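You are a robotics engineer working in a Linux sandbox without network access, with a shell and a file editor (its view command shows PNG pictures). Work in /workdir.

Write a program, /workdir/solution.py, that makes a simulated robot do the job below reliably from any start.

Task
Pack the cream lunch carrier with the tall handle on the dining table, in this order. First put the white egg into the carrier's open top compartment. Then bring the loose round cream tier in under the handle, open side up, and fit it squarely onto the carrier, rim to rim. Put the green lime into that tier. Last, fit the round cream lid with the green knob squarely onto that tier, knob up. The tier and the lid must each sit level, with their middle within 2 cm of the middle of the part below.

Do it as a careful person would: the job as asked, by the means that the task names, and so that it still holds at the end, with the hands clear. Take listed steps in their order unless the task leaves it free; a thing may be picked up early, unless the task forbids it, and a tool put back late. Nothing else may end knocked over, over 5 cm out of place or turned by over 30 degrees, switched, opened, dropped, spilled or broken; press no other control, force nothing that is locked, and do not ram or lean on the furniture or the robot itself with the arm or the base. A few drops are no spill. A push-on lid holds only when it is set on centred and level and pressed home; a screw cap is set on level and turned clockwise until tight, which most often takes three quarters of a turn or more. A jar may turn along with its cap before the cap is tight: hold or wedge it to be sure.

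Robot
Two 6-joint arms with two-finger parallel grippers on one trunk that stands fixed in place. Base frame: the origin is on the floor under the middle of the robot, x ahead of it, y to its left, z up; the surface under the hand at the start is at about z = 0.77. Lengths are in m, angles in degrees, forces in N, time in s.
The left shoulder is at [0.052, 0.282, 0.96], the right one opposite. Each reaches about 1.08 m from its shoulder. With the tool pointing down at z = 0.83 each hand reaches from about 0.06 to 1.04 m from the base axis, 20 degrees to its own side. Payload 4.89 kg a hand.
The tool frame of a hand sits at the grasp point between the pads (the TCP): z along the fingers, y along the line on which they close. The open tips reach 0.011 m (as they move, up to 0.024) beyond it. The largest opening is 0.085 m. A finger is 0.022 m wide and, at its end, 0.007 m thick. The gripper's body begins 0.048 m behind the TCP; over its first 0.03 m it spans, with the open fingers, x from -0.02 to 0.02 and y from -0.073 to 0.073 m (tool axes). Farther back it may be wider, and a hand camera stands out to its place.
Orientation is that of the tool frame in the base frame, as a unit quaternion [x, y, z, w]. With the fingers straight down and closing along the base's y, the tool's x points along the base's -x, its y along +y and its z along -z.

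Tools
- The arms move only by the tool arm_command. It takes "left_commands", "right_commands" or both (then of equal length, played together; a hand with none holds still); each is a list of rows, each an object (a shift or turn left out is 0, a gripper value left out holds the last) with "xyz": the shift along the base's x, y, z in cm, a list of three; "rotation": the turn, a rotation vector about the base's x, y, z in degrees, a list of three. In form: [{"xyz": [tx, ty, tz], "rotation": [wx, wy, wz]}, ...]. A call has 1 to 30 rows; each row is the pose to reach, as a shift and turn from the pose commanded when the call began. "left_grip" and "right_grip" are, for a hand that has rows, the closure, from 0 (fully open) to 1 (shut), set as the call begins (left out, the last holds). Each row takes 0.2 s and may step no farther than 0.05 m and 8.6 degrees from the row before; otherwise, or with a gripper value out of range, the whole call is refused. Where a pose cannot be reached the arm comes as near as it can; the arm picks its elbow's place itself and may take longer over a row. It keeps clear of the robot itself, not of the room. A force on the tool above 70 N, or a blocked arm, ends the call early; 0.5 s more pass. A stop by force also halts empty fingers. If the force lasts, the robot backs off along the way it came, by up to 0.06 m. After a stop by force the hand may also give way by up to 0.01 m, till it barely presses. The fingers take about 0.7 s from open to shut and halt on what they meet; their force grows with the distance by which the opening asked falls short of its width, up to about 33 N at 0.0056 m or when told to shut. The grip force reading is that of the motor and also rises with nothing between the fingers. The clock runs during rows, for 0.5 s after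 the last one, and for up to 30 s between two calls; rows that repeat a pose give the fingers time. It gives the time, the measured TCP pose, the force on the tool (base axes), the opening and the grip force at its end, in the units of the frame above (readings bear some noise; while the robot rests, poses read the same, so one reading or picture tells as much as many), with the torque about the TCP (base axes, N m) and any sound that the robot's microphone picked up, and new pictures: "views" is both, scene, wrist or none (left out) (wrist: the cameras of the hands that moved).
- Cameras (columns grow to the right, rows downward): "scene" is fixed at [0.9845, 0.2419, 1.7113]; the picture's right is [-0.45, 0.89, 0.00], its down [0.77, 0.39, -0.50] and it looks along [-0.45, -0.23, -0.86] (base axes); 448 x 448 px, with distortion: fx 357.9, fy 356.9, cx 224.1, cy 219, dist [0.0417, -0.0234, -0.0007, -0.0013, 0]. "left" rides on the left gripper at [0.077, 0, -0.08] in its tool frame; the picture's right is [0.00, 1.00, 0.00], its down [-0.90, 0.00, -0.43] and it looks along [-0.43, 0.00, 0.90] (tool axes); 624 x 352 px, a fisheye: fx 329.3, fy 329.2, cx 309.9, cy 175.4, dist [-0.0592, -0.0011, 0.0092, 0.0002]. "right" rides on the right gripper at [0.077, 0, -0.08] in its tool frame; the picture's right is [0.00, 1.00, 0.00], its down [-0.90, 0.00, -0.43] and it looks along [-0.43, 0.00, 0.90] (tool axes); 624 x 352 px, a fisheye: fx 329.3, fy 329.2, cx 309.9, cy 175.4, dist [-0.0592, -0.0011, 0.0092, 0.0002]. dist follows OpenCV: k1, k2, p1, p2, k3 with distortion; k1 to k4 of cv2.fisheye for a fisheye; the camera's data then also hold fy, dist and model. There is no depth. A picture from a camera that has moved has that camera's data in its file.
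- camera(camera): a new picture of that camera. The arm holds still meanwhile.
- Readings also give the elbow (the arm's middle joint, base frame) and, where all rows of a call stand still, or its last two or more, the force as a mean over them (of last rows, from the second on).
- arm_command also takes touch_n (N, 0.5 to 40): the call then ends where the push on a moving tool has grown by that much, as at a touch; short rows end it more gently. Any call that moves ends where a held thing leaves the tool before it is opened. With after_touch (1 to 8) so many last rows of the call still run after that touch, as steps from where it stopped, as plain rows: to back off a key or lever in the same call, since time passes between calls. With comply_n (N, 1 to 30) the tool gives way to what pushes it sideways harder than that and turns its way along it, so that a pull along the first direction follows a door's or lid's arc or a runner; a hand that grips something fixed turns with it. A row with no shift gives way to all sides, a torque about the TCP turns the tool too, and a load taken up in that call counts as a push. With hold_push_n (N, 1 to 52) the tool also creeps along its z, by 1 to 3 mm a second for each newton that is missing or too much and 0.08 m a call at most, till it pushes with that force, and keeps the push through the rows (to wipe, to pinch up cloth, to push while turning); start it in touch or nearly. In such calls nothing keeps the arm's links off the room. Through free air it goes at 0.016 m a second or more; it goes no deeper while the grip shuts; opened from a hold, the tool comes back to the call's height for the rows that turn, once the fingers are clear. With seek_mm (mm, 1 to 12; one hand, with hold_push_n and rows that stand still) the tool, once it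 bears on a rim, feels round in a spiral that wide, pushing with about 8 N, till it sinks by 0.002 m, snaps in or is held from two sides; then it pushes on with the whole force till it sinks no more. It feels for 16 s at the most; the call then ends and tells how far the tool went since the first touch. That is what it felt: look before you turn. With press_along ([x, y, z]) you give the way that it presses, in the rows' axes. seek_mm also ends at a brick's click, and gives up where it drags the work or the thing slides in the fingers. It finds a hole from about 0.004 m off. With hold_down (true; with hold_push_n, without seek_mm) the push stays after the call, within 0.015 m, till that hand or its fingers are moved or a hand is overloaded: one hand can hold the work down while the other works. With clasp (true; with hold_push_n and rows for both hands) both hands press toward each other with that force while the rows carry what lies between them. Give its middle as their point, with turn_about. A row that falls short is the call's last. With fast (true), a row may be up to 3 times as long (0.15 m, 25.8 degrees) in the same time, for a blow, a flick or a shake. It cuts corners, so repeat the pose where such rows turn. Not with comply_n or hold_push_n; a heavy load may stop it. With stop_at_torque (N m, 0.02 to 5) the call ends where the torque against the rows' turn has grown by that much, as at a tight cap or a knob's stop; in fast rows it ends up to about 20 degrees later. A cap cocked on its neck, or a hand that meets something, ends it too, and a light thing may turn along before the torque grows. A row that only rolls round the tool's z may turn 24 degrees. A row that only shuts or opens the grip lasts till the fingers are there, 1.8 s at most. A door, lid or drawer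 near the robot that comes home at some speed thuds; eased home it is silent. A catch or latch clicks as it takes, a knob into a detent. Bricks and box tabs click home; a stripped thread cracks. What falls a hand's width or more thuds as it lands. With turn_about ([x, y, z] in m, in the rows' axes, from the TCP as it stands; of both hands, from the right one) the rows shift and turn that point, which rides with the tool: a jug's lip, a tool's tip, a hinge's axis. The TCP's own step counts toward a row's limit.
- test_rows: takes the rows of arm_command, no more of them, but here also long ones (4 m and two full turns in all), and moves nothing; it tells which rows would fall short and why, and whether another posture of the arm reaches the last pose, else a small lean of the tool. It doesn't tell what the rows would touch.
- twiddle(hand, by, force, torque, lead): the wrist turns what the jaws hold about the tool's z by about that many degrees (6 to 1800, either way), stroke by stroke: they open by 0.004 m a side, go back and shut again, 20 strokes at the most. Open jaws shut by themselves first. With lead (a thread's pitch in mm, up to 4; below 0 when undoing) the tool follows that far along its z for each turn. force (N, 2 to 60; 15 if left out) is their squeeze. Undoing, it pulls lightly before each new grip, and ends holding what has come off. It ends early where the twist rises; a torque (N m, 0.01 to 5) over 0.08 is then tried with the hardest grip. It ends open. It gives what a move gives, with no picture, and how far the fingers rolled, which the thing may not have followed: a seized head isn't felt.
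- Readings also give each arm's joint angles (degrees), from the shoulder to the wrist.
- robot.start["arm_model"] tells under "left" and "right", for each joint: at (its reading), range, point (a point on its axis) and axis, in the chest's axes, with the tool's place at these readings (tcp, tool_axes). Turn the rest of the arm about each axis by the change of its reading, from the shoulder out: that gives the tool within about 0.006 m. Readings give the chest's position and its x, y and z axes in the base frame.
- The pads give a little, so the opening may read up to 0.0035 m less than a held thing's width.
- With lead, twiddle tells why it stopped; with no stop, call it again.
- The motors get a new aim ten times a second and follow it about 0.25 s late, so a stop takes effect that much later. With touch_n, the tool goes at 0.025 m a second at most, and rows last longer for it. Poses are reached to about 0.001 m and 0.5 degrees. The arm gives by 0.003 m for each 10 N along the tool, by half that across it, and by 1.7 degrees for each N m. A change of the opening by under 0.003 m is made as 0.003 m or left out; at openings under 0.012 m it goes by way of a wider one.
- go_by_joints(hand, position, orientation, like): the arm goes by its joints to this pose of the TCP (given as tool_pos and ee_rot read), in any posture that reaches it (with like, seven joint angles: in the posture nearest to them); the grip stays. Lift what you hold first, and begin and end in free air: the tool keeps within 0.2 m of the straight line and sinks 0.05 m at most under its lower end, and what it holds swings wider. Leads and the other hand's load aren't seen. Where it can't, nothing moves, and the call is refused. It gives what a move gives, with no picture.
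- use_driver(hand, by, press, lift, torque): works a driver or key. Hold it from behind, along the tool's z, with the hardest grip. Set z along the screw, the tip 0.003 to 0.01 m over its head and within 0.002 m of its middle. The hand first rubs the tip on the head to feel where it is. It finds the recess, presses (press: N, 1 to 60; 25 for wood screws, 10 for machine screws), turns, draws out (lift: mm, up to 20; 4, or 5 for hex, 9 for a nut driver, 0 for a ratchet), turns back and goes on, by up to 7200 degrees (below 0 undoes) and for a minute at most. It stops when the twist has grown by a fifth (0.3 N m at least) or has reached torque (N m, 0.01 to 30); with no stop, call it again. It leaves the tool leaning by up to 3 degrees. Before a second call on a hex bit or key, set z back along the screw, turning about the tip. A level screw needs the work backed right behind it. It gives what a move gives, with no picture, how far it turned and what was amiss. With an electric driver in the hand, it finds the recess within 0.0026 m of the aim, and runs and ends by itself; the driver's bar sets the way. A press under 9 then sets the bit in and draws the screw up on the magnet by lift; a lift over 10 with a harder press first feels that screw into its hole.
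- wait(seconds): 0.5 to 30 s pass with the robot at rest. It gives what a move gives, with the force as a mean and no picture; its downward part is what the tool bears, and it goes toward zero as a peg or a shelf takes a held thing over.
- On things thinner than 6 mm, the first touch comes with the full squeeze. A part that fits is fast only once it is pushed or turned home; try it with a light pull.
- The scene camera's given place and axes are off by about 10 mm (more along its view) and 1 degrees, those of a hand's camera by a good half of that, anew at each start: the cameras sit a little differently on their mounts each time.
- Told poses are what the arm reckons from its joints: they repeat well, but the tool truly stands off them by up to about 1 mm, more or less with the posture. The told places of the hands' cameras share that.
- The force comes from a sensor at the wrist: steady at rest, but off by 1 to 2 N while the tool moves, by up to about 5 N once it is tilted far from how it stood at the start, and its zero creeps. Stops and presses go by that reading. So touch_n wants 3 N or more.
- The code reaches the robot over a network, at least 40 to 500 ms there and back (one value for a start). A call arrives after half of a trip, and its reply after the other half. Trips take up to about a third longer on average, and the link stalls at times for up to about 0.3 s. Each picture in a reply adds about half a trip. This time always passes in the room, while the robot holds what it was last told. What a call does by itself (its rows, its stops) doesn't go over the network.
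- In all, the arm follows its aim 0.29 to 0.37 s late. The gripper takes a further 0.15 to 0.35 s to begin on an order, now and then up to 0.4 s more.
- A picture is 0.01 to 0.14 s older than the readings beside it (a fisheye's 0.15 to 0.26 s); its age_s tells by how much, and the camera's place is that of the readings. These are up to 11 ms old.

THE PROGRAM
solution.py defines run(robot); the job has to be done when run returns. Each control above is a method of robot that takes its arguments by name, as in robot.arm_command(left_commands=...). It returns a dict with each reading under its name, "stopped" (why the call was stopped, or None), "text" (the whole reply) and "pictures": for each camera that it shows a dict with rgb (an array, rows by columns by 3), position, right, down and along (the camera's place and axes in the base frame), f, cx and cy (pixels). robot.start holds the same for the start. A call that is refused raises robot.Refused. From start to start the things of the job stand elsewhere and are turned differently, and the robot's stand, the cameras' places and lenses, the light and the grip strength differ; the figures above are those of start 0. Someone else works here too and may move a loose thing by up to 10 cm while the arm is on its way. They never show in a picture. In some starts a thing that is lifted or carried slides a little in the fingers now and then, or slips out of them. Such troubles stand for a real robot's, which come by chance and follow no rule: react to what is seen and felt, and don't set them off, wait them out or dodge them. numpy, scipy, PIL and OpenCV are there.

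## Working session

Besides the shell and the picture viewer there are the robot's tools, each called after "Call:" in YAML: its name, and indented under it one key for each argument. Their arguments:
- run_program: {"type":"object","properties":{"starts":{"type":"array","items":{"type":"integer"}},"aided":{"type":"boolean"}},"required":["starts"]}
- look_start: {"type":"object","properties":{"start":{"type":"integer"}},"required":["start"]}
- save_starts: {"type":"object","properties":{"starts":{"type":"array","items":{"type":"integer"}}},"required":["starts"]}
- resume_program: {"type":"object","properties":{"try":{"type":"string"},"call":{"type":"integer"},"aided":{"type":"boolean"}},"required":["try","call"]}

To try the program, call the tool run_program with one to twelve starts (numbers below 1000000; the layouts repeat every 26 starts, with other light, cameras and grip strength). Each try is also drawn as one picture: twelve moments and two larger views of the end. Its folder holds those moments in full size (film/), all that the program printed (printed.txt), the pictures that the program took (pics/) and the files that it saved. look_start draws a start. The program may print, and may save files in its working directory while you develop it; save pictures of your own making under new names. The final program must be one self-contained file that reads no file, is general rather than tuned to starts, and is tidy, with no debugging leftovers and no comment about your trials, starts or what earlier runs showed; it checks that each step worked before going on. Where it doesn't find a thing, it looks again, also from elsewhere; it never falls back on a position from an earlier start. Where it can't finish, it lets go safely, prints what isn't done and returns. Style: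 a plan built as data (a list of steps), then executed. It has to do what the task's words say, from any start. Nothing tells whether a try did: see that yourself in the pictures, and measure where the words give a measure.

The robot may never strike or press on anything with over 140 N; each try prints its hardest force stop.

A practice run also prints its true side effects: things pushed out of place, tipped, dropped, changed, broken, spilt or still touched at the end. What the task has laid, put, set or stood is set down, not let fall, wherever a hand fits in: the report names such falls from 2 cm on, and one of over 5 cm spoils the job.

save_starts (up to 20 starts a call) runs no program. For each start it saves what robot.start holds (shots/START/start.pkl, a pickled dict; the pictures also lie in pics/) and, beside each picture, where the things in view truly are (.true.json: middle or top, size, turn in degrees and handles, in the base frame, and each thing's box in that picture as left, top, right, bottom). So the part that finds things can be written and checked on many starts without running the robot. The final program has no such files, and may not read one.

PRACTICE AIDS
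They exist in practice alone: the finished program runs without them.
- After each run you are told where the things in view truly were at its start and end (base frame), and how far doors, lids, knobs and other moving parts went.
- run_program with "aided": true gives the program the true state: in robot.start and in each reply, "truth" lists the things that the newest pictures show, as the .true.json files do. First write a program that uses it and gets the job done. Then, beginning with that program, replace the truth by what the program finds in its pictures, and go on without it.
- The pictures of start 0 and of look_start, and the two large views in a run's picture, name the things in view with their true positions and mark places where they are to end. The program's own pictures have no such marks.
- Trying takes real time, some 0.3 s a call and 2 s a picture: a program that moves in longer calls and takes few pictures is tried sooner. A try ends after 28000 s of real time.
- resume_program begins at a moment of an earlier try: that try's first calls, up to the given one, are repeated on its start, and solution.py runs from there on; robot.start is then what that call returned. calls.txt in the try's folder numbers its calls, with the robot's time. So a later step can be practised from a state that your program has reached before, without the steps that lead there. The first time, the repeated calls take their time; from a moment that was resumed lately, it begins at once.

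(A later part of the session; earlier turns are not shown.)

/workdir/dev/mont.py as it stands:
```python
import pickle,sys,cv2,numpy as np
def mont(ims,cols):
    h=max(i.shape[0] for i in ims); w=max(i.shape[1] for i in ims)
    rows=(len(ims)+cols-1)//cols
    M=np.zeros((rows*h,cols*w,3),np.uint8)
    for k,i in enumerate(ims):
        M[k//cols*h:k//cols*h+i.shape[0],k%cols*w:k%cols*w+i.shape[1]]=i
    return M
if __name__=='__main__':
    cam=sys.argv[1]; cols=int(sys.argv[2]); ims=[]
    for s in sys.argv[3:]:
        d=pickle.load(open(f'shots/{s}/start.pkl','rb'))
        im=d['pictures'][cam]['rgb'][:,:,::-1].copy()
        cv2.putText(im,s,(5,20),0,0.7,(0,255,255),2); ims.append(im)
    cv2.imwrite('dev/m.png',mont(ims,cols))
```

```bash
cd /workdir/dev && cat parts/c_see.py; cat build.sh tail.py faults.py; ls ../runs | tail -40
```

```text
# ------------------------------------------------------------------ pictures and shapes

class View:
    """One picture.  `mount` is the error of the camera's told place, shared by its pictures."""

    def __init__(self, picture, mount, tool, opening):
        self.lens, self.mount, self.tool, self.opening = picture, mount, tool, opening
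        self.told = Pose(np.array(picture["position"]),
                         np.column_stack([picture[k] for k in ("right", "down", "along")]))
        rgb = cv2.GaussianBlur(picture["rgb"].astype(np.float32), (0, 0), 0.7)
        red, green, blue = cv2.split(rgb)
        bright = max(float(np.percentile(red, 70)), 60.0)
        hue = (green + blue) / (2 * red + 20)
        wood = ((blue < 0.56 * red) & (green > 0.40 * red) & (green < 0.88 * red)
                & (green > 1.2 * blue) & (red > 0.2 * bright))
        self.layers = {
            "cream": (green + blue - red) / (1.6 * bright),
            "cream hue": np.clip((hue - 0.5) / 0.3, 0, 1) * np.clip(green / (0.25 * bright) - 1, 0, 1),
            "bluish": 2 + 8 * (blue - red) / (blue + red + 20),
            "green": (green - red) / (0.5 * bright),
            "green hue": np.clip(((green - red) / (green + red + 20) + 0.02) / 0.1, 0, 2),
            "lime hue": np.clip((green - np.maximum(red, 1.3 * blue)) / (green + 20) / 0.15, 0, 1),
            "red": ((green < 0.42 * red) & (blue > 0.7 * green) & (red > 0.4 * bright)).astype(np.float32),
            "wood": cv2.erode(wood.astype(np.float32), np.ones((3, 3))),
        }
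        self.mask_fingers()

    def mask_fingers(self):
        """Mark the part of the picture that the hand's own fingers leave open."""
        mask = self.layers["open"] = np.ones(self.lens["rgb"].shape[:2], np.float32)
        balls = hand_balls(self.opening)
        balls = balls[balls[:, 2] > -0.065]
        places = self.tool(balls[:, :3])
        radii = (balls[:, 3] + 0.002) * self.lens["f"] / np.linalg.norm(places - self.eye, axis=1)
        for (u, v), radius in zip(self.project(places), radii):
            cv2.circle(mask, (int(u), int(v)), int(radius), 0.0, -1)

    def without(self, cloud):
        """The same picture less the part that a convex thing hides."""
        view = copy(self)
        hull = cv2.convexHull(self.project(cloud).astype(np.int32))
        view.layers = {**self.layers, "open": cv2.fillConvexPoly(self.layers["open"].copy(), hull, 0.0)}
        return view

    def frame(self, mount=None):
        mount = self.mount if mount is None else mount
        return self.told @ Pose(mount[:3], turn(mount[3:]))

    @property
    def eye(self):
        return self.frame().at

    def project(self, points, mount=None):
        local = self.frame(mount).inverse()(points)
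        side = np.hypot(local[..., 0], local[..., 1]) + 1e-9
        angle = np.minimum(np.arctan2(side, local[..., 2]), 1.4)
        k, a2 = self.lens["dist"], angle * angle
        scale = angle * (1 + a2 * (k[0] + a2 * (k[1] + a2 * (k[2] + a2 * k[3])))) / side
        return (local[..., :2] * scale[..., None] * (self.lens["f"], self.lens["fy"])
                + (self.lens["cx"], self.lens["cy"]))

    def sample(self, layer, pixels):
        """A layer's values at a table of pixels; 0 outside the picture."""
        return cv2.remap(self.layers[layer], pixels.astype(np.float32), None, cv2.INTER_LINEAR)

    def shows(self, pixels, border=4):
        rows, columns = self.layers["open"].shape
        inside = np.all((pixels > border) & (pixels < (columns - border, rows - border)), axis=-1)
        return inside & (self.sample("open", pixels[None])[0] > 0.5)


@dataclass
class Outline:
    """The silhouette of a convex part, brighter in `layer` than what lies around it."""
    cloud: np.ndarray
    layer: str
    hue: str
    count: int = 48
    heights: tuple = (-1.0, 1.0)

    def lines(self, eye):
        ray = unit(self.cloud.mean(0) - eye)
        across = unit(np.cross(ray, (0.31, 0.53, 0.05)))
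        rays = self.cloud - eye
        flat = rays @ np.column_stack([across, np.cross(ray, across)]) / (rays @ ray)[:, None]
        order = cv2.convexHull(flat.astype(np.float32) * 100, returnPoints=False)[:, 0]
        order = np.append(order, order[0])
        way = np.append(0, np.cumsum(np.linalg.norm(np.diff(unit(rays[order]), axis=0), axis=1)))
        stops = (np.arange(self.count) + 0.5) / self.count * way[-1]
        points, ahead, behind = (
            np.column_stack([np.interp((stops + shift) % way[-1], way, c) for c in self.cloud[order].T])
            for shift in (0.0, way[-1] / 100, -way[-1] / 100))
        keep = (points[:, 2] > self.heights[0]) & (points[:, 2] < self.heights[1])
        return points[keep], unit(ahead - behind)[keep]

    def evidence(self, profile, scale, rough):
        """The step from inside to outside along each profile."""
        layer = self.hue if rough else self.layer
        step = profile(layer, -1.25) - profile(layer, 1.25)
        return step if rough else step * np.clip(profile(self.hue, -2.0) * 2, 0, 1)


@dataclass
class Stripe:
    """A narrow band; one that runs `round_wall` shows only on the side of the camera."""
    points: np.ndarray
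    along: np.ndarray
    half_width: float
    layer: str
    round_wall: bool = False

    def lines(self, eye):
        keep = np.ones(len(self.points), bool)
        if self.round_wall:
            keep = np.sum(unit(eye - self.points) * unit(self.points * (1, 1, 0)), axis=1) > 0.1
        return self.points[keep], self.along[keep]

    def evidence(self, profile, scale, rough):
        """How far the band stands out from both of its sides along each profile."""
        half = self.half_width * scale
        left = profile(self.layer, -0.5 * half) - profile(self.layer, -half - 1.5)
        right = profile(self.layer, 0.5 * half) - profile(self.layer, half + 1.5)
        return np.sqrt(np.maximum(left, 0) * np.maximum(right, 0))


def green_band(height):
    points = ring(0.0778, height)
    return Stripe(points, np.cross(UP, unit(points * (1, 1, 0))), 0.0022, "green", round_wall=True)


def handle_rods():
    heights, spans = np.linspace(0.09, 0.245, 12), np.linspace(-0.075, 0.075, 12)
    posts = [(s * POST_OFFSET, 0, z) for s in (-1, 1) for z in heights]
    bar = [(x, 0, BAR_HEIGHT) for x in spans]
    return Stripe(np.array(posts + bar), np.array([UP] * len(posts) + [heading(0)] * len(bar)),
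                  ROD_RADIUS, "cream")


@dataclass
class Shape:
    """How a thing looks: its features, the first being its main outline."""
    name: str
    features: list
    radius: float
    height: float
    yaws: tuple = (0.0,)

    @property
    def slack(self):
        """The ways in which it can lie otherwise than guessed, as long as it stands."""
        return TURNED if len(self.yaws) > 1 else STANDING


TIER_WALL, TIER_TOP = 0.0774, [(0.0785, 0.056), (0.0770, 0.0603)]
TIER_CLOUD = lathe([(TIER_WALL, TIER_FOOT)] + TIER_TOP)
LID_CLOUD = lathe([(0.0783, LID_PLUG), (0.0783, 0.0177), (0.046, KNOB_FOOT)])
KNOB = Outline(lathe([(KNOB_RADIUS, KNOB_FOOT), (KNOB_RADIUS, KNOB_TOP)], 24), "green hue", "green hue", 16)

EGG = Shape("egg", [Outline(ovoid(EGG_HALF), "cream", "cream hue", 32)], 0.024, 0.039, (0.0, 60.0, 120.0))
EGG_ON_CREAM = replace(EGG, features=[Outline(ovoid(EGG_HALF), "bluish", "bluish", 32)])
LIME = Shape("lime", [Outline(ovoid(LIME_HALF), "green", "lime hue", 32)], 0.021, 0.038)
TIER = Shape("tier", [Outline(TIER_CLOUD, "cream", "cream hue"), green_band(TIER_PITCH)], TIER_RADIUS, TIER_HEIGHT)
LID = Shape("lid", [Outline(LID_CLOUD, "cream", "cream hue"), KNOB], LID_RADIUS, KNOB_FOOT)
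HANDLE = Shape("handle", [handle_rods()], POST_OFFSET, BAR_HEIGHT)


def carrier_shape(tiers, covered=False):
    """The carrier's body with so many tiers on its base; if `covered`, its rim makes no outline."""
    foot = tiers * TIER_PITCH - TIER_FOOT
    outline = Outline(np.vstack([ring(TIER_WALL, 0.0), lathe(TIER_TOP) + foot * UP]), "cream", "cream hue",
                      heights=(-1.0, foot + TIER_PITCH if covered else 1.0))
    bands = [green_band(foot + (1 - k) * TIER_PITCH) for k in range(tiers + 1)]
    return Shape("carrier", [outline] + bands, TIER_RADIUS, foot + TIER_HEIGHT)


def stacked(shape, covered=False):
    """A tier or lid on the carrier: its lower edge makes no outline."""
    outline = replace(shape.features[0], heights=(0.012, TIER_PITCH if covered else 1.0))
    return replace(shape, features=[outline] + shape.features[1:])


# ------------------------------------------------------------------ fitting shapes to pictures

STANDING = np.array([0.05, 0.05, 1e-5, 1e-5, 1e-5, 1e-5])
TURNED = np.array([0.05, 0.05, 1e-5, 1e-5, 1e-5, 1.0])
ANYHOW = np.array([0.02, 0.02, 0.02, 0.2, 0.2, 1e-5])


@dataclass
class Edges:
    """Points of a shape, and where in one picture they were seen."""
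    view: View
    points: np.ndarray
    seen: np.ndarray
    normals: np.ndarray
    weights: np.ndarray
    features: np.ndarray

    def misses(self, pose, mount=None):
        return np.sum((self.view.project(pose(self.points), mount) - self.seen) * self.normals, axis=1)


def find_edges(shape, pose, view, reach):
    """Search across each of the shape's lines, `reach` metres to either side."""
    eye = pose.inverse()(view.eye)
    found = []
    for index, feature in enumerate(shape.features):
        points, along = feature.lines(eye)
        if not len(points):
            continue
        pixels = view.project(pose(points))
        keep = view.shows(pixels)
        if not keep.any():
            continue
        points, along, pixels = points[keep], along[keep], pixels[keep]
        normals = unit(view.project(pose(points + 1e-4 * along)) - pixels) @ np.array([[0, 1], [-1, 0]])
        if isinstance(feature, Outline):
            inward = view.project(pose(points + 0.01 * (feature.cloud.mean(0) - points))) - pixels
            normals *= -np.sign(np.sum(normals * inward, axis=1))[:, None]
        scale = view.lens["f"] / np.linalg.norm(points - eye, axis=1)[:, None]
        offsets = np.linspace(-1, 1, 33) * np.maximum(reach * scale, 2.0)

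        def profile(layer, shift):
            return view.sample(layer, pixels[:, None] + (offsets + shift)[..., None] * normals[:, None])

        evidence = feature.evidence(profile, scale, rough=reach > 0.004)
        best = np.argmax(evidence * (1 - 0.4 * np.linspace(-1, 1, 33) ** 2), axis=1)
        rows = np.arange(len(best))
        peak = evidence[rows, best]
        crest = np.maximum(evidence - 0.6 * peak[:, None], 0) * (np.abs(np.arange(33) - best[:, None]) <= 10)
        crest *= np.abs(offsets - offsets[rows, best][:, None]) < np.maximum(2.0, 0.002 * scale)
        offset = np.sum(crest * offsets, axis=1) / np.maximum(crest.sum(axis=1), 1e-9)
        weights = np.clip((peak - 0.04) / 0.08, 0, 1) * (best > 0) * (best < 32)
        found.append((points, pixels + offset[:, None] * normals, normals, weights, np.full(len(best), index)))
    return Edges(view, *map(np.concatenate, zip(*found))) if found else None


@dataclass(eq=False)
class Sighting:
    """A shape's pose as some pictures give it; `slack` is how far it may be from `guess`."""
    shape: Shape
    pose: Pose
    views: list
    slack: np.ndarray
    guess: Pose = None
    edges: list = None

    def measure(self, reach):
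        self.guess = self.guess or self.pose
        self.edges = [e for e in (find_edges(self.shape, self.pose, v, reach) for v in self.views) if e]

    def fit(self, widest=0.016):
        for reach in (r for r in (0.03, 0.016, 0.008, 0.005, 0.0035, 0.002) if r <= widest):
            self.measure(reach)
            adjust([self], reach)
        return self

    def support(self, feature=None):
        """The share of the lines in view at which an edge lies, and their number."""
        hits = [np.zeros(0)]
        for e in self.edges:
            tolerance = np.maximum(1.3, 0.0012 * e.view.lens["f"] / np.linalg.norm(e.view.eye - self.pose.at))
            hit = e.weights * (np.abs(e.misses(self.pose)) < tolerance)
            hits.append(hit if feature is None else hit[e.features == feature])
        hits = np.concatenate(hits)
        return hits.sum() / (len(hits) + 2), len(hits)


MOUNT_SLACK = np.array([0.005] * 3 + [0.01] * 3)


def adjust(sightings, reach, mounts=()):
    """Robust least squares on the sightings' poses and, if given, the cameras' mounts."""
    steps = np.eye(6) * 1e-5
    size = 6 * (len(sightings) + len(mounts))
    for _ in range(3):
        normal, pull = np.zeros((size, size)), np.zeros(size)

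        def hold(first, strayed, slack):
            columns = np.arange(first, first + 6)
            normal[columns, columns] += slack ** -2.0
            pull[columns] -= strayed * slack ** -2.0

        for k, mount in enumerate(mounts):
            hold(6 * k, mount, MOUNT_SLACK)
        for k, s in enumerate(sightings, len(mounts)):
            twist = Rotation.from_matrix(s.pose.axes @ s.guess.axes.T).as_rotvec()
            hold(6 * k, np.append(s.pose.at - s.guess.at, twist), s.slack)
            nudged = [s.pose.nudged(step) for step in steps]
            for e in s.edges:
                misses = e.misses(s.pose)
                slopes, columns = [e.misses(pose) for pose in nudged], list(range(6 * k, 6 * k + 6))
                for m, mount in enumerate(mounts):
                    if mount is e.view.mount:
                        slopes += [e.misses(s.pose, mount + step) for step in steps]
                        columns += range(6 * m, 6 * m + 6)
                slopes = (np.array(slopes) - misses) / 1e-5
                spread = max(0.6, 0.3 * reach * e.view.lens["f"] / np.linalg.norm(e.view.eye - s.pose.at))
                weights = e.weights / (spread ** 2 + misses ** 2)
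                normal[np.ix_(columns, columns)] += (slopes * weights) @ slopes.T
                pull[columns] -= slopes @ (weights * misses)
        changes = np.linalg.solve(normal, pull).reshape(-1, 6)
        for mount, change in zip(mounts, changes):
            mount += change
        for s, change in zip(sightings, changes[len(mounts):]):
            s.pose = s.pose.nudged(change)


def likely_places(shape, views, low, high, foot, count=6):
    """The places within a box at which the pictures agree on a patch of the shape's colour and size."""
    cell = 0.004
    rim = shape.radius + 0.02
    xs, ys = (np.arange(a - rim, b + rim, cell) for a, b in zip(low, high))
    heights = foot + shape.height * np.array([0.1, 0.5, 0.9])
    planes = np.stack(np.broadcast_arrays(xs[:, None], ys, heights[:, None, None]), axis=-1)
    colour, cover = 0.0, 0.0
    for view in views:
        pixels = view.project(planes).reshape(-1, len(ys), 2)
        shown = view.sample("open", pixels)
        colour = colour + shown * view.sample(shape.features[0].hue, pixels)
        cover = cover + shown
    colour, cover = (layer.reshape(planes.shape[:3]).mean(axis=0)
                     for layer in ((colour / np.maximum(cover, 0.5)) ** 3, np.minimum(cover, 1)))
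    span = np.arange(-round(rim / cell), round(rim / cell) + 1) * cell
    distance = np.hypot(span[:, None], span)

    def mean(zone):
        zone = zone.astype(np.float32) / zone.sum()
        return cv2.filter2D(colour, -1, zone) / np.maximum(cv2.filter2D(cover, -1, zone), 0.5)

    score = mean(distance < shape.radius) - mean((distance > shape.radius + 0.004) & (distance < rim))
    peaks = np.argwhere((score == ndimage.maximum_filter(score, 11)) & (score > 0.08))
    peaks = sorted(peaks, key=lambda p: -score[tuple(p)])[:count]
    return [np.array([xs[i], ys[j], foot]) for i, j in peaks]


def spot(shape, views, middle, reach, foot=TABLE):
    """Sightings of an upright shape round a point, the best supported first."""
    sightings = []
    for at in likely_places(shape, views, middle[:2] - reach, middle[:2] + reach, foot):
        tries = [Sighting(shape, upright(at, yaw), views, shape.slack).fit(0.4 * shape.radius) for yaw in shape.yaws]
        sightings.append(max(tries, key=merit))
    return sorted(sightings, key=merit, reverse=True)


def stands_free(sighting, others):
    return all(apart(sighting.pose.at, other.pose.at) > sighting.shape.radius + other.shape.radius - 0.005
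               for other in others)


def merit(sighting):
    """How well a sighting is borne out: its outline has to be, and its marks where in view."""
    shares = [sighting.support(k) for k in range(len(sighting.shape.features))]
    outline, lines = shares[0]
    marks = [share for share, count in shares[1:] if count >= 6]
    return outline * min(1.0, lines / 16) * (0.4 + 0.6 * min(1.0, 1.5 * np.mean(marks)) if marks else 1.0)


#!/bin/sh
cd /workdir/dev
cat parts/*.py > ../solution.py
[ "$1" = dev ] && cat tail.py >> ../solution.py
[ -n "$2" ] && echo "FAULT = '$2'" >> ../solution.py && cat faults.py >> ../solution.py
python3 -c "compile(open('../solution.py').read(),'s','exec')" && wc -l ../solution.py


# ================= development only
import pickle as _pk, time as _tm
_LOG, _DBG, _TR, _EV = [], [], {}, []
_NAMES = {'duck egg': 'egg', 'lime': 'lime', 'lunch carrier lid': 'lid', 'lunch carrier': 'carrier'}
def _dbg(*a):
    _DBG.append(' '.join(str(x) for x in a)); open('dbg.txt', 'w').write('\n'.join(_DBG) + '\n')
def _truth(tr):
    for t in tr or []:
        if 'centre' not in t: continue
        n = _NAMES.get(t['name'])
        if t['name'] == 'lunch carrier tier':
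            c = _TR.get('carrier'); n = 'comp' if abs(t['centre'][2] - 0.848) < 0.003 and (c is None or np.hypot(*(np.array(t['centre'])[:2] - c['centre'][:2])) < 0.15) else 'tier'
        if n: _TR[n] = t
def _err(name, pose):
    t = _TR.get(name)
    if not t: return '-'
    return f"{np.round(1000 * (pose.at - (*t['centre'][:2], t['foot_top_z'][0] + np.sin(np.radians(t['tilt'])) * 0.068 * (name in ('tier', 'lid'))) ), 1).tolist()} tilt {pose.tilt:.1f}/{t['tilt']}"
def _look(self):
    r = self.robot.camera(camera=self.side); _truth(r.get('truth'))
    _LOG.append((self.side, r['pictures'][self.side], {k: v for k, v in self.readings.items() if k not in ('pictures', 'text', 'truth', 'arm_model')}, r.get('truth')))
    v = View(r['pictures'][self.side], self.mount, self.pose, self.opening); v.index = len(_LOG) - 1
    return v
Arm.look = _look
_cmd = Arm.command
def _command(self, rows, **o):
    s = _cmd(self, rows, **o); r = self.readings; _truth(r.get('truth'))
    if s or o: _dbg('   ', r['time_s'], self.side, o, (s or '')[:150].replace('the force on the tool changed by as much as was asked; the commanded pose now lies on the row', 'TOUCH')[:110], np.round(self.pose.at, 4).tolist(), 'w', self.opening, self.squeeze, 'F', r[self.side + '_ft_force'], r['text'][r['text'].find('sound'):][:90] if 'sound' in r['text'] else '')
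    return s
Arm.command = _command
def _wrap(name, after):
    f = getattr(Job, name)
    def g(self, *a, **k):
        vs = [x for x in a if isinstance(x, list)]
        ev = dict(name=name, views=[v.index for v in vs[0] if hasattr(v, 'index')] if vs else None, n=len(_LOG), mounts={'left': self.left.mount.copy(), 'right': self.right.mount.copy()}, tiers=self.tiers, truth=dict(_TR), yaw=self.scene.handle_yaw,
                  things={k: (t.pose.at.copy(), t.pose.axes.copy()) for k, t in self.things.items()}, step=self.to_do[0].shape.name if self.to_do else None,
                  load=[(m.side, m.load.at.copy(), m.load.axes.copy()) for m in (self.left, self.right) if m.held], top=None if self.top is None else self.top.at.copy())
        _EV.append(ev); t0 = _tm.process_time()
        r = f(self, *a, **k); ev['truth'] = dict(_TR)
        _dbg(self.left.readings['time_s'], name, ev['views'], after(self, r, *a), f'cpu {_tm.process_time() - t0:.1f}'); return r
    setattr(Job, name, g)
_wrap('study', lambda j, r, v: '\n' + '\n'.join(f'      {n} {_err(n, t.pose)} merit {merit(t):.2f} at {np.round(t.pose.at[:2], 3)}' for n, t in j.things.items()) + f'\n      mounts {np.round(j.left.mount * 1000, 1)} {np.round(j.right.mount * 1000, 1)}')
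_wrap('see_handle', lambda j, r, v: f"yaw {j.scene.handle_yaw:.1f} / {_TR.get('carrier', {}).get('yaw')}")
_wrap('see_top', lambda j, r, *v: _err('comp' if j.tiers == 1 else 'tier', r))
_wrap('see_again', lambda j, r, n, *a: f'{n} {r} {_err(n, j.things[n].pose)} merit {merit(j.things[n]) if j.things[n].edges else -1:.2f}')
_wrap('see_load', lambda j, r, arm, v: f'{arm.held.name} {_err(arm.held.name, arm.pose @ arm.load)} load {np.round(arm.load.at * 1000, 1)}')
_wrap('see_in_carrier', lambda j, r, st: f'{st.shape.name} {r and _err(st.shape.name, r)} true {_TR.get(st.shape.name, {}).get("centre")} mounts {np.round(j.left.mount * 1000, 1)} {np.round(j.right.mount * 1000, 1)}')
_wrap('set_down', lambda j, r, arm, st: arm.side)
_print = print
def print(*a):
    _print(*a); _dbg('!!!', *a)
_run = run
def run(robot):
    _truth(robot.start.get('truth'))
    try:
        _run(robot)
    finally:
        _pk.dump(_LOG, open('log.pkl', 'wb')); _pk.dump(_EV, open('ev.pkl', 'wb'))
        _dbg('END', {k: (t['centre'], t['tilt']) for k, t in _TR.items()})


# ================= fault injection (development only)
_ONCE = set()
def _once(*key):
    new = key not in _ONCE; _ONCE.add(key); return new
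if 'relay' in FAULT:
    _cg = choose_grip
    def choose_grip(scene, arm, thing, grips, least=0.006):
        if least == 0.006 and arm.side == 'right' and _once('relay', thing.shape.name): return None
        return _cg(scene, arm, thing, grips, least)
if 'setdown' in FAULT:
    _ft = Job.fits_through
    Job.fits_through = lambda j, st: False if _once('sd', st.shape.name) else _ft(j, st)
if 'askew' in FAULT:
    _place, _home = Job.place, Job.home
    def _p(j, st):
        if st.stacks and _once('askew', st.shape.name):
            k = int(abs(j.scene.handle.at[1]) * 20 + 0.5) % 3
            Job.home = lambda j, s: shifted(_home(j, s), np.array([0.0, (-0.014, -0.035, 0.012)[k], 0])); j.misfits = 2
            try: return _place(j, st)
            finally: Job.home = _home; j.misfits = 0
        return _place(j, st)
    Job.place = _p
if 'drop' in FAULT:
    _follow = Arm.follow
    def _f(arm, stances, touch=None):
        if arm.held and len(stances) > 12 and not touch and _once('drop', arm.held.name):
            _follow(arm, stances[:1]); arm.set_opening(0.07); arm.set_opening(0.0 if arm.held.radius > 0.05 else 0.037)
            raise Setback('injected drop')
        return _follow(arm, stances, touch)
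    Arm.follow = _f
005_start104
005_start105
005_start106
005_start107
005_start108
005_start109
006_start0
007_start0
007_start11
007_start22
008_start1
008_start11
008_start2
008_start3
008_start4
008_start5
008_start6
008_start7
009_start1
009_start10
009_start12
009_start13
009_start14
009_start15
009_start16
009_start4
009_start5
009_start7
009_start8
009_start9
010_start17
010_start18
010_start19
010_start20
011_start18
011_start21
011_start23
011_start24
011_start25
011_start43
```

```bash
cd /workdir/dev && cat t21.py t18.py lib.py; cat ../runs/011_start18/dbg.txt | cut -c1-200 | sed -n 1,200p
```

```text
from lib import *
for run in sys.argv[1:]:
    L=pickle.load(open(f'/workdir/runs/{run}/log.pkl','rb')); last=None
    for i,l in enumerate(L):
        for t in l[3] or []:
            if t['name']=='lunch carrier':
                c=(t['centre'][0],t['centre'][1],t['yaw'])
                if last and (np.hypot(c[0]-last[0],c[1]-last[1])>0.0015): print(run,'carrier',last,'->',c,'between t',lt,'and',l[2]['time_s'],'pic',i)
                last=c; lt=l[2]['time_s']
from lib import *
import os
for d in sorted(glob.glob('/workdir/runs/0*')):
    if not os.path.exists(d+'/ev.pkl') or os.path.basename(d)<(sys.argv[1] if len(sys.argv)>1 else '007'): continue
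    L=pickle.load(open(d+'/log.pkl','rb')); last={}; out=[]; hand={}
    for i,l in enumerate(L):
        st=l[2]; tool=S.Pose(np.array(st['right_tool_pos']),Rot.from_quat(st['right_ee_rot']).as_matrix())
        for t in l[3] or []:
            if 'centre' not in t: continue
            n=t['name']; c=np.array(t['centre'])
            if n=='lunch carrier tier' and abs(c[2]-0.848)<0.003 and c[1]<-0.1: n='comp'
            if n in last and np.linalg.norm(c-last[n])>0.004 and abs(c[2]-last[n][2])<0.004 and t['foot_top_z'][0]<0.775: out.append(f"{n} moved {((c-last[n])*1000).round()[:2]} at pic {i} t{st['time_s']}")
            last[n]=c
            if st['right_grasp_force']>3 and np.linalg.norm(c-tool.at)<0.09 and n in ('duck egg','lime','lunch carrier tier','lunch carrier lid'):
                loc=tool.inverse()(c)
                if n in hand and (np.linalg.norm(loc-hand[n])>0.002 or t['tilt']>2) and n[:5]=='lunch': out.append(f"{n} slid {((loc-hand[n])*1000).round()} tilt {t['tilt']}")
                if n not in hand and n[:5]!='lunch' and np.linalg.norm(loc-(0,0,0.012))>0.003: out.append(f"{n} at {(loc*1000).round()}")
                hand[n]=loc
    print(os.path.basename(d),out)
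import glob,pickle,sys,types,time,cv2,numpy as np
sys.path.insert(0,'/workdir/dev')
from mont import mont
src=''.join(open(f).read() for f in sorted(glob.glob('/workdir/dev/parts/*.py')))
S=types.ModuleType('S'); sys.modules['S']=S
open('/workdir/dev/all.py','w').write(src)
exec(compile(src,'/workdir/dev/all.py','exec'),S.__dict__)
from scipy.spatial.transform import Rotation as Rot
np.set_printoptions(precision=4,suppress=True,linewidth=170)
def mkview(l,mounts):
    c,pic,st,tr=l[:4]
    tool=S.Pose(np.array(st[c+'_tool_pos']),Rot.from_quat(st[c+'_ee_rot']).as_matrix())
    return S.View(pic,mounts[c],tool,st[c+'_grip_width'])
NAMES={'egg':'duck egg','lime':'lime','tier':'lunch carrier tier','lid':'lunch carrier lid','carrier':'lunch carrier'}
def truth(L):
    T={}
    for l in L:
        for t in l[3] or []:
            if 'centre' not in t: continue
            n=t['name']
            if n=='lunch carrier tier' and abs(t['centre'][2]-0.848)<0.003: n='comp'
            T[n]=t
    return T
def draw(view,sightings,scale=1):
    im=cv2.resize(view.lens['rgb'][:,:,::-1].copy(),None,fx=scale,fy=scale,interpolation=cv2.INTER_CUBIC)
    m=cv2.resize(view.layers['open'],None,fx=scale,fy=scale)<0.5
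    im[m]=im[m]*0.7+np.array([70,0,0])
    for s in sightings:
        for e in s.edges or []:
            if e.view is not view: continue
            px=view.project(s.pose(e.points)); ms=e.misses(s.pose)
            for p,q,w,mi in zip(px,e.seen,e.weights,ms):
                cv2.circle(im,tuple(np.round(((p+.5)*scale-.5)*16).astype(int)),20,(255,0,0) if w>0.3 and abs(mi)<1.5 else (0,0,255),-1,cv2.LINE_AA,4)
    return im
def calibrated(f,sel=None):
    L=pickle.load(open(f,'rb')); T=truth(L); mounts={c:np.zeros(6) for c in('left','right')}
    V=[mkview(l,mounts) for l in (L[3:] if sel is None else [L[i] for i in sel]) if l[0]!='scene']
    ss=[S.Sighting(sh,S.upright(T[NAMES[sh.name]]['centre'][:2]+[0.77],T['duck egg']['yaw'] if sh.name=='egg' else T['lunch carrier']['yaw']),V,S.STANDING) for sh in (S.carrier_shape(1),S.TIER,S.LID,S.EGG,S.LIME,)]
    for r in (0.016,0.012,0.008,0.005,0.0035,0.002):
        for s in ss: s.measure(r)
        S.adjust(ss,r,list(mounts.values()))
    for v in V: v.mask_fingers()
    return L,T,mounts,V,ss
def hmap(h,x0,y0,cell,T=None,s=3):
    im=cv2.applyColorMap(np.clip(h/0.25*255,0,255).astype(np.uint8),cv2.COLORMAP_TURBO); im[h<=0]=0
    im=cv2.resize(im,None,fx=s,fy=s,interpolation=cv2.INTER_NEAREST)
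    for k,t in (T or {}).items():
        if 'lid' in k and 'lunch' not in k:
            c=np.array(t['centre'][:2]); d=np.array(t['size'][:2])/2
            a,b=[tuple((((q-(x0,y0))/cell+.5)*s)[::-1].astype(int).tolist()) for q in (c-d,c+d)]
            cv2.rectangle(im,a,b,(255,255,255),1)
    return im
def load(run):
    d=sorted(glob.glob(f'/workdir/runs/{run}*'))[-1]
    return pickle.load(open(d+'/log.pkl','rb')),pickle.load(open(d+'/ev.pkl','rb'))
def tpose(t,name=''):
    z=t['foot_top_z'][0]+(np.sin(np.radians(t['tilt']))*0.068 if name in('tier','lid') else 0)
    return S.upright([*t['centre'][:2],z],t['yaw'] if name=='egg' else 0)
def feats(s): return [(round(float(s.support(k)[0]),2),s.support(k)[1]) for k in range(len(s.shape.features))]
51.2 see_handle [0, 1, 2, 3, 4, 5, 6, 7] yaw -0.6 / 180.0 cpu 0.4
51.2 see_top [0, 1, 2, 3, 4, 5, 6, 7] [-1.1, -0.6, 0.0] tilt 0.0/0 cpu 0.0
51.2 study [0, 1, 2, 3, 4, 5, 6, 7] 
      egg [-1.0, -0.5, -0.0] tilt 0.0/0 merit 0.96 at [ 0.646 -0.115]
      lime [-0.5, -0.8, -0.0] tilt 0.0/0 merit 0.95 at [ 0.486 -0.072]
      carrier [-1.3, -0.7, 0.0] tilt 0.0/0 merit 0.94 at [ 0.709 -0.271]
      lid [-0.2, 0.0, 0.0] tilt 0.0/0 merit 0.90 at [0.79  0.125]
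      tier [-0.0, 0.4, -0.0] tilt 0.0/0 merit 0.79 at [0.472 0.341]
      mounts [-4.2  5.8 -0.6 -4.8 -0.6 -0.4] [-2.4  6.7 -0.1 -2.5  9.4 10.5] cpu 9.3
    62.4 right {'right_grip': 0.15294117647058836}  [0.4, -0.22, 1.1604] w 0.072 0.0 F [0.1, 0.5, 0.0] 
66.8 see_again [8] egg True [-0.9, -0.3, 0.0] tilt 0.0/0 merit 0.96 cpu 0.1
    70.3 right {'touch_n': 4.0}  [0.6413, -0.1131, 0.8037] w 0.072 0.1 F [0.8, 0.5, 0.5] 
    72.7 right {'right_grip': 0.5529411764705883}  [0.6413, -0.1131, 0.8038] w 0.0415 9.5 F [0.6, 0.4, 0.5] 
89.3 see_again [9, 10] carrier True [-0.2, 0.2, -0.0] tilt 0.0/0 merit 0.87 cpu 0.1
89.3 see_top [9, 10] [-0.1, 0.3, -0.0] tilt 0.0/0 cpu 0.0
    93.8 right {'touch_n': 5.0}  [0.7093, -0.3251, 0.9317] w 0.0404 7.0 F [-1.3, -1.6, -0.7] 
    97.7 right {'touch_n': 5.0}  [0.7093, -0.2852, 0.885] w 0.0404 6.6 F [-1.5, -2.2, -0.4] 
    100.9 right {'touch_n': 4.0} stopped in row 13 (right hand): TOUCH's line, as far along as  [0.7104, -0.2848, 0.8655] w 0.0404 7.3 F [-1.5, -1.4, 0.3] 
    102.5 right {'right_grip': 0.40000000000000013}  [0.7104, -0.2847, 0.8655] w 0.0512 0.0 F [-1.3, -1.7, -0.2] 
    108.3 right {'right_grip': 0.0}  [0.7093, -0.3849, 0.9403] w 0.0852 0.1 F [-1.4, -1.3, -0.2] 
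111.3 see_again [11, 12] carrier True [-0.4, -0.1, -0.0] tilt 0.0/0 merit 0.96 cpu 0.1
111.3 see_top [11, 12] [-0.4, 0.1, -0.0] tilt 0.0/0 cpu 0.0
111.3 see_in_carrier None egg [-0.8, 1.6, 0.0] tilt 0.0/0 true [0.707, -0.274, 0.849] mounts [-5.9  5.9 -0.5 -4.6  1.6 -1. ] [-3.5  5.7  0.6 -4.4 11.2 10.1] cpu 0.4
    121.6 right {'right_grip': 0.6}  [0.7086, -0.337, 1.0353] w 0.034 0.0 F [0.0, -0.3, -0.3] 
128.6 see_again [13] tier True [0.1, -0.2, 0.0] tilt 0.0/0 merit 0.79 cpu 0.1
    132.4 right {'touch_n': 4.0}  [0.5247, 0.2882, 0.8153] w 0.034 0.0 F [0.0, 0.1, 0.5] 
    134.2 right {'right_grip': 1.0}  [0.5247, 0.2882, 0.8153] w 0.0048 22.5 F [0.5, 0.0, 0.5] 
136.4 see_load [14] tier [0.6, 0.2, 0.5] tilt 0.2/0 load [-12.2  71.5  45.2] cpu 0.1
154.0 see_again [15, 16] carrier True [-0.3, 0.2, -0.0] tilt 0.0/0 merit 0.95 cpu 0.1
154.0 see_top [15, 16] [-0.3, 0.3, -0.0] tilt 0.0/0 cpu 0.0
154.0 see_load [15, 16] tier [0.2, -1.1, 0.7] tilt 1.0/0 load [-12.2  71.   44.9] cpu 0.2
    174.6 right {'touch_n': 4.0} stopped in row 20 (right hand): TOUCH's line, as far along as  [0.5722, -0.0753, 0.8205] w 0.0048 22.5 F [0.0, -0.2, -0.7] 
    176.4 right {'right_grip': 0.3882352941176471}  [0.5723, -0.0752, 0.8209] w 0.052 0.0 F [0.1, -0.4, 0.1] 
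178.0 set_down None right cpu 0.1
!!! Trying again to fit the loose tier onto the carrier: the tier lay askew in the hand.
    179.6 right {'right_grip': 0.6}  [0.5721, -0.0753, 0.8708] w 0.034 0.0 F [-0.2, -0.5, -0.5] 
182.0 see_again [17] tier True [-0.4, -0.7, -0.0] tilt 0.0/0 merit 0.95 cpu 0.1
    185.5 right {'touch_n': 4.0}  [0.5683, -0.0683, 0.8151] w 0.034 0.0 F [0.2, -0.4, 0.4] 
    187.3 right {'right_grip': 1.0}  [0.5683, -0.0683, 0.8151] w 0.0079 24.5 F [0.2, -0.3, 0.2] 
189.5 see_load [18] tier [-0.3, -0.7, 1.0] tilt 0.6/0 load [-5.1 72.7 45.1] cpu 0.1
206.6 see_again [19, 20] carrier True [-0.5, 0.2, -0.0] tilt 0.0/0 merit 0.96 cpu 0.1
206.6 see_top [19, 20] [-0.5, 0.4, -0.0] tilt 0.0/0 cpu 0.0
206.6 see_load [19, 20] tier [0.2, -0.3, 0.1] tilt 0.1/1 load [-5.  73.  45.2] cpu 0.1
    211.4 right {'touch_n': 5.0}  [0.7035, -0.4016, 0.9331] w 0.0079 24.8 F [0.2, -0.5, -1.6] 
    215.2 right {'touch_n': 5.0}  [0.7037, -0.3304, 0.9335] w 0.0079 25.1 F [0.6, -0.2, -0.7] 
    217.9 right {'touch_n': 4.0} stopped in row 10 (right hand): TOUCH's line, as far along as  [0.7036, -0.3311, 0.9196] w 0.0079 24.9 F [0.6, 0.4, -0.1] 
    219.7 right {'right_grip': 0.3882352941176471}  [0.7035, -0.3311, 0.9204] w 0.0516 0.2 F [0.5, -0.2, -0.4] 
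    225.0 right {'right_grip': 0.0}  [0.7028, -0.4065, 0.9798] w 0.0852 0.0 F [0.0, 0.4, -0.4] 
229.8 see_again [21, 22] carrier True [-0.9, -0.3, -0.0] tilt 0.0/0 merit 0.87 cpu 0.2
229.8 see_top [21, 22] [-0.9, -0.2, -0.0] tilt 0.0/0 cpu 0.0
229.8 see_in_carrier None tier [0.1, 0.9, 0.8] tilt 3.3/4 true [0.709, -0.258, 0.905] mounts [-6.2  6.1 -0.3 -4.4  1.9 -1. ] [-3.2  5.6  0.4 -4.5 10.7 10.2] cpu 0.5
    232.3 right {'right_grip': 0.2941176470588236}  [0.7074, -0.3956, 1.0451] w 0.0604 0.0 F [-1.0, -1.4, -0.5] 
    240.7 right {'touch_n': 4.0}  [0.7078, -0.3496, 0.9607] w 0.0604 0.0 F [0.2, -0.5, 0.0] 
    244.3 right {'touch_n': 4.0}  [0.7086, -0.3341, 0.9151] w 0.0604 0.1 F [0.1, -0.9, -0.2] 
    246.0 right {'right_grip': 1.0}  [0.7088, -0.3343, 0.916] w 0.006 24.1 F [-0.1, 0.2, 0.0] 
!!! Trying again to fit the loose tier onto the carrier: the tier sat askew.
252.6 see_again [23, 24] carrier True [0.1, 0.1, -0.0] tilt 0.0/0 merit 0.58 cpu 0.1
252.6 see_top [23, 24] [-0.2, 0.6, -0.0] tilt 0.0/0 cpu 0.0
252.6 see_load [23, 24] tier [-0.1, -0.8, 0.9] tilt 0.9/0 load [-10.7  71.6  44.1] cpu 0.1
    257.2 right {'touch_n': 5.0}  [0.7065, -0.4092, 0.9328] w 0.006 23.8 F [0.3, -0.7, -1.1] 
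    260.8 right {'touch_n': 5.0}  [0.7081, -0.3431, 0.9319] w 0.006 24.2 F [0.0, -0.3, -0.7] 
    263.6 right {'touch_n': 4.0} stopped in row 11 (right hand): TOUCH's line, as far along as  [0.7081, -0.3431, 0.9174] w 0.006 24.5 F [0.5, 0.6, 0.7] 
    265.4 right {'right_grip': 0.3882352941176471}  [0.7072, -0.3439, 0.9174] w 0.0524 0.0 F [0.8, -0.1, 0.5] 
    271.0 right {'right_grip': 0.0}  [0.7071, -0.4181, 0.9771] w 0.0852 0.0 F [0.4, 0.4, -0.2] 
277.8 see_again [25, 26] carrier True [0.0, -0.2, -0.0] tilt 0.0/0 merit 0.62 cpu 0.2
277.8 see_top [25, 26] [0.1, 0.2, -0.0] tilt 0.0/0 cpu 0.0
277.8 see_in_carrier None tier [-0.3, -0.8, -0.1] tilt 0.4/0 true [0.72, -0.271, 0.902] mounts [-6.2  6.  -0.3 -4.5  2.  -1. ] [-3.2  5.6  0.4 -4.5 10.7 10.1] cpu 0.6
    288.0 right {'right_grip': 0.15294117647058836}  [0.7172, -0.3979, 1.046] w 0.0725 0.1 F [-1.0, -1.1, -0.6] 
293.2 see_again [27] lime True [-0.3, -0.8, -0.0] tilt 0.0/0 merit 0.96 cpu 0.1
    296.7 right {'touch_n': 4.0}  [0.4832, -0.0735, 0.8016] w 0.0725 0.1 F [0.1, -0.2, 0.0] 
    299.2 right {'right_grip': 0.5764705882352942}  [0.4832, -0.0735, 0.8018] w 0.04 8.4 F [0.1, 0.2, 0.2] 
315.2 see_again [28, 29] carrier True [4.6, -0.3, -0.0] tilt 0.0/0 merit 0.50 cpu 0.2
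315.2 see_top [28, 29] [-1.0, 0.2, -0.0] tilt 0.0/0 cpu 0.0
    319.9 right {'touch_n': 5.0}  [0.7186, -0.3262, 0.985] w 0.0396 7.9 F [-1.6, -1.6, -1.3] 
    323.6 right {'touch_n': 5.0}  [0.719, -0.2861, 0.9387] w 0.0391 7.1 F [-1.4, -1.8, -0.7] 
    327.3 right {'touch_n': 4.0} stopped in row 15 (right hand): TOUCH's line, as far along as  [0.7189, -0.2869, 0.9151] w 0.0389 6.7 F [-1.3, -1.4, -0.3] 
    328.9 right {'right_grip': 0.4117647058823529}  [0.7189, -0.2869, 0.9151] w 0.0504 0.1 F [-1.1, -1.2, -0.2] 
    334.7 right {'right_grip': 0.0}  [0.7172, -0.3874, 0.99] w 0.0852 0.0 F [-0.9, -0.8, -1.0] 
339.7 see_again [30, 31] carrier True [5.0, -0.3, -0.0] tilt 0.0/0 merit 0.74 cpu 0.2
339.7 see_top [30, 31] [-0.8, 0.1, 0.0] tilt 0.0/0 cpu 0.0
339.7 see_in_carrier None lime [-0.5, 0.5, 0.0] tilt 0.0/0 true [0.718, -0.276, 0.902] mounts [-6.3  5.9 -0.2 -4.6  2.1 -1. ] [-3.3  5.5  0.6 -4.8 10.8 10.1] cpu 0.2
    349.2 right {'right_grip': 0.45882352941176474}  [0.7191, -0.3375, 1.0899] w 0.0464 0.0 F [0.1, -0.2, -0.1] 
354.7 see_again [32] lid True [-0.2, -0.2, -0.0] tilt 0.0/0 merit 0.90 cpu 0.2
    358.2 right {'touch_n': 4.0}  [0.7787, 0.1215, 0.8269] w 0.0464 0.0 F [0.5, 0.8, -0.5] 
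    360.0 right {'right_grip': 1.0}  [0.7787, 0.1214, 0.8269] w 0.0236 24.6 F [0.2, 1.0, -0.1] 
362.2 see_load [33] lid [0.0, 0.6, -0.3] tilt 0.2/0 load [36.6  0.4 45.4] cpu 0.1
379.2 see_again [34, 35] carrier True [5.3, -0.6, -0.0] tilt 0.0/0 merit 0.70 cpu 0.2
379.2 see_top [34, 35] [-0.4, -0.2, -0.0] tilt 0.0/0 cpu 0.0
379.2 see_load [34, 35] lid [-0.9, -0.5, 0.3] tilt 1.3/1 load [39.9 -0.1 47.9] cpu 0.2
    394.0 right {} stopped in row 12 (right hand): the held thing left the tool; the commanded pose is now the measured one [0.5142, -0.1806, 0.9062] w 0.0 18.1 F [-1.5, -1.3, -0.4] 
!!! Trying again to fit the lid onto that tier: stopped in row 12 (right hand): the held thing left the tool.
    433.0 right {'right_grip': 0.0}  [0.5004, -0.4, 1.1597] w 0.0852 0.1 F [0.0, -0.1, -0.3] 
451.5 see_handle [36, 37, 38, 39, 40, 41, 42, 43, 44] yaw -2.1 / 178.0 cpu 0.5
451.5 see_top [36, 37, 38, 39, 40, 41, 42, 43, 44] [-1.3, 0.1, -0.0] tilt 0.0/0 cpu 0.0
451.5 study [36, 37, 38, 39, 40, 41, 42, 43, 44] 
      lid [-1.1, 0.0, 0.0] tilt 0.0/0 merit 0.91 at [ 0.526 -0.173]
      carrier [4.0, -0.3, -0.0] tilt 0.0/0 merit 0.66 at [ 0.718 -0.271]
      mounts [-6.2  6.2 -0.7 -3.8  1.5 -0.5] [-3.1  5.7  0.5 -4.2 10.5  9.5] cpu 2.5
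    456.0 right {'right_grip': 0.45882352941176474}  [0.4505, -0.2497, 1.1594] w 0.0464 0.0 F [0.9, 0.7, 0.1] 
461.4 see_again [45] lid True [-1.1, 0.0, 0.0] tilt 0.0/0 merit 0.91 cpu 0.2
    464.9 right {'touch_n': 4.0}  [0.5179, -0.1818, 0.8265] w 0.0464 0.2 F [-0.7, -0.4, -0.2] 
    466.7 right {'right_grip': 1.0}  [0.5179, -0.1818, 0.8265] w 0.0236 24.9 F [-0.9, -0.7, -0.2] 
468.9 see_load [46] lid [-0.5, 0.3, 0.3] tilt 0.3/0 load [35.3  0.8 45.6] cpu 0.1
483.1 see_again [47, 48] carrier True [5.0, 0.0, -0.0] tilt 0.0/0 merit 0.73 cpu 0.2
483.1 see_top [47, 48] [-0.6, 0.5, -0.0] tilt 0.0/0 cpu 0.0
483.1 see_load [47, 48] lid [-0.3, -0.7, -0.3] tilt 1.5/1 load [36.   0.  45.3] cpu 0.2
    487.9 right {'touch_n': 5.0}  [0.7167, -0.3402, 0.9964] w 0.0236 24.8 F [-2.1, -2.2, -1.4] 
    491.7 right {'touch_n': 5.0}  [0.7182, -0.2713, 0.9964] w 0.0236 24.6 F [-1.6, -2.3, -1.5] 
    494.0 right {'touch_n': 4.0} stopped in row 8 (right hand): TOUCH's line, as far along as t [0.7188, -0.2719, 0.986] w 0.0236 24.6 F [-1.9, -1.6, -0.2] 
    495.6 right {'right_grip': 0.45882352941176474}  [0.7188, -0.2719, 0.986] w 0.0464 0.0 F [-1.9, -1.4, -0.5] 
    501.0 right {'right_grip': 0.0}  [0.715, -0.3813, 1.0159] w 0.0852 0.0 F [-1.5, -1.8, -1.2] 
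504.0 see_again [49, 50] carrier True [4.5, -0.4, -0.0] tilt 0.0/0 merit 0.41 cpu 0.2
504.0 see_top [49, 50] [-1.2, -0.1, -0.0] tilt 0.0/0 cpu 0.0
504.0 see_in_carrier None lid [-0.1, 1.0, 2.2] tilt 3.3/4 true [0.719, -0.258, 0.952] mounts [-6.2  6.2 -0.7 -3.8  1.5 -0.4] [-3.1  5.6  0.5 -4.4 10.6  9.5] cpu 0.5
    506.5 right {'right_grip': 0.3647058823529412}  [0.7143, -0.3971, 1.0978] w 0.0544 0.1 F [-0.5, -0.5, -0.6] 
    513.1 right {'touch_n': 4.0}  [0.7167, -0.3246, 1.001] w 0.0544 0.0 F [-1.9, -2.1, -1.3] 
    516.5 right {'touch_n': 4.0}  [0.718, -0.271, 0.9855] w 0.0544 0.1 F [-1.7, -2.3, -0.7] 
    518.3 right {'right_grip': 1.0}  [0.718, -0.2711, 0.9856] w 0.0236 25.0 F [-1.9, -2.2, -0.8] 
!!! Trying again to fit the lid onto that tier: the lid sat askew.
524.2 see_again [51, 52] carrier True [4.8, 0.2, -0.0] tilt 0.0/0 merit 0.73 cpu 0.2
524.2 see_top [51, 52] [-0.8, 0.7, -0.0] tilt 0.0/0 cpu 0.0
524.2 see_load [51, 52] lid [-0.2, -0.9, 0.8] tilt 0.8/0 load [36.5  0.1 44. ] cpu 0.2
    528.9 right {'touch_n': 5.0}  [0.7171, -0.3464, 0.996] w 0.0236 24.5 F [-2.0, -2.1, -1.6] 
    532.5 right {'touch_n': 5.0}  [0.718, -0.2814, 0.9963] w 0.0232 25.1 F [-1.3, -2.3, -1.1] 
    534.6 right {'touch_n': 4.0} stopped in row 8 (right hand): TOUCH's line, as far along as t [0.7188, -0.2811, 0.9864] w 0.0232 24.9 F [-1.9, -1.8, 0.5] 
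!!! Trying again to fit the lid onto that tier: the lid didn't settle.
540.6 see_again [53, 54] carrier True [4.9, -0.0, -0.0] tilt 0.0/0 merit 0.73 cpu 0.2
540.6 see_top [53, 54] [-0.8, 0.5, -0.0] tilt 0.0/0 cpu 0.0
540.6 see_load [53, 54] lid [-0.9, -0.7, -0.0] tilt 1.1/0 load [41.7  0.5 51.2] cpu 0.2
    545.3 right {'touch_n': 5.0}  [0.7162, -0.3547, 1.0045] w 0.0228 25.4 F [-1.4, -2.1, -1.2] 
    549.1 right {'touch_n': 5.0}  [0.7191, -0.2852, 1.0048] w 0.0228 24.1 F [-1.4, -2.2, -1.2] 
    551.6 right {'touch_n': 4.0} stopped in row 10 (right hand): TOUCH's line, as far along as  [0.7193, -0.2851, 0.9913] w 0.0223 24.4 F [-1.8, -2.1, 0.3] 
    553.2 right {'right_grip': 0.45882352941176474}  [0.7193, -0.2851, 0.9913] w 0.0464 0.0 F [-1.7, -1.8, -0.3] 
    558.4 right {'right_grip': 0.0}  [0.7151, -0.395, 1.0218] w 0.0852 0.1 F [-1.6, -1.8, -0.9] 
561.2 see_again [55, 56] carrier True [4.7, -0.4, -0.0] tilt 0.0/0 merit 0.44 cpu 0.2
561.2 see_top [55, 56] [-0.9, 0.0, -0.0] tilt 0.0/0 cpu 0.0
561.2 see_in_carrier None lid [-0.8, -0.0, -0.1] tilt 0.3/0 true [0.72, -0.271, 0.949] mounts [-6.2  6.3 -0.7 -3.7  1.6 -0.3] [-3.1  5.6  0.5 -4.4 10.6  9.5] cpu 0.6
END {'egg': ([0.711, -0.276, 0.849], 0), 'tier': ([0.72, -0.271, 0.902], 0), 'comp': ([0.719, -0.272, 0.848], 0), 'lime': ([0.718, -0.276, 0.902], 0), 'lid': ([0.72, -0.271, 0.949], 0), 'carrier': ([0
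```

```bash
cd /workdir/dev && ./build.sh && grep -n "dbg\|FAULT\|truth" ../solution.py; cp ../solution.py v1_clean.py
```

```text
1311 ../solution.py
```

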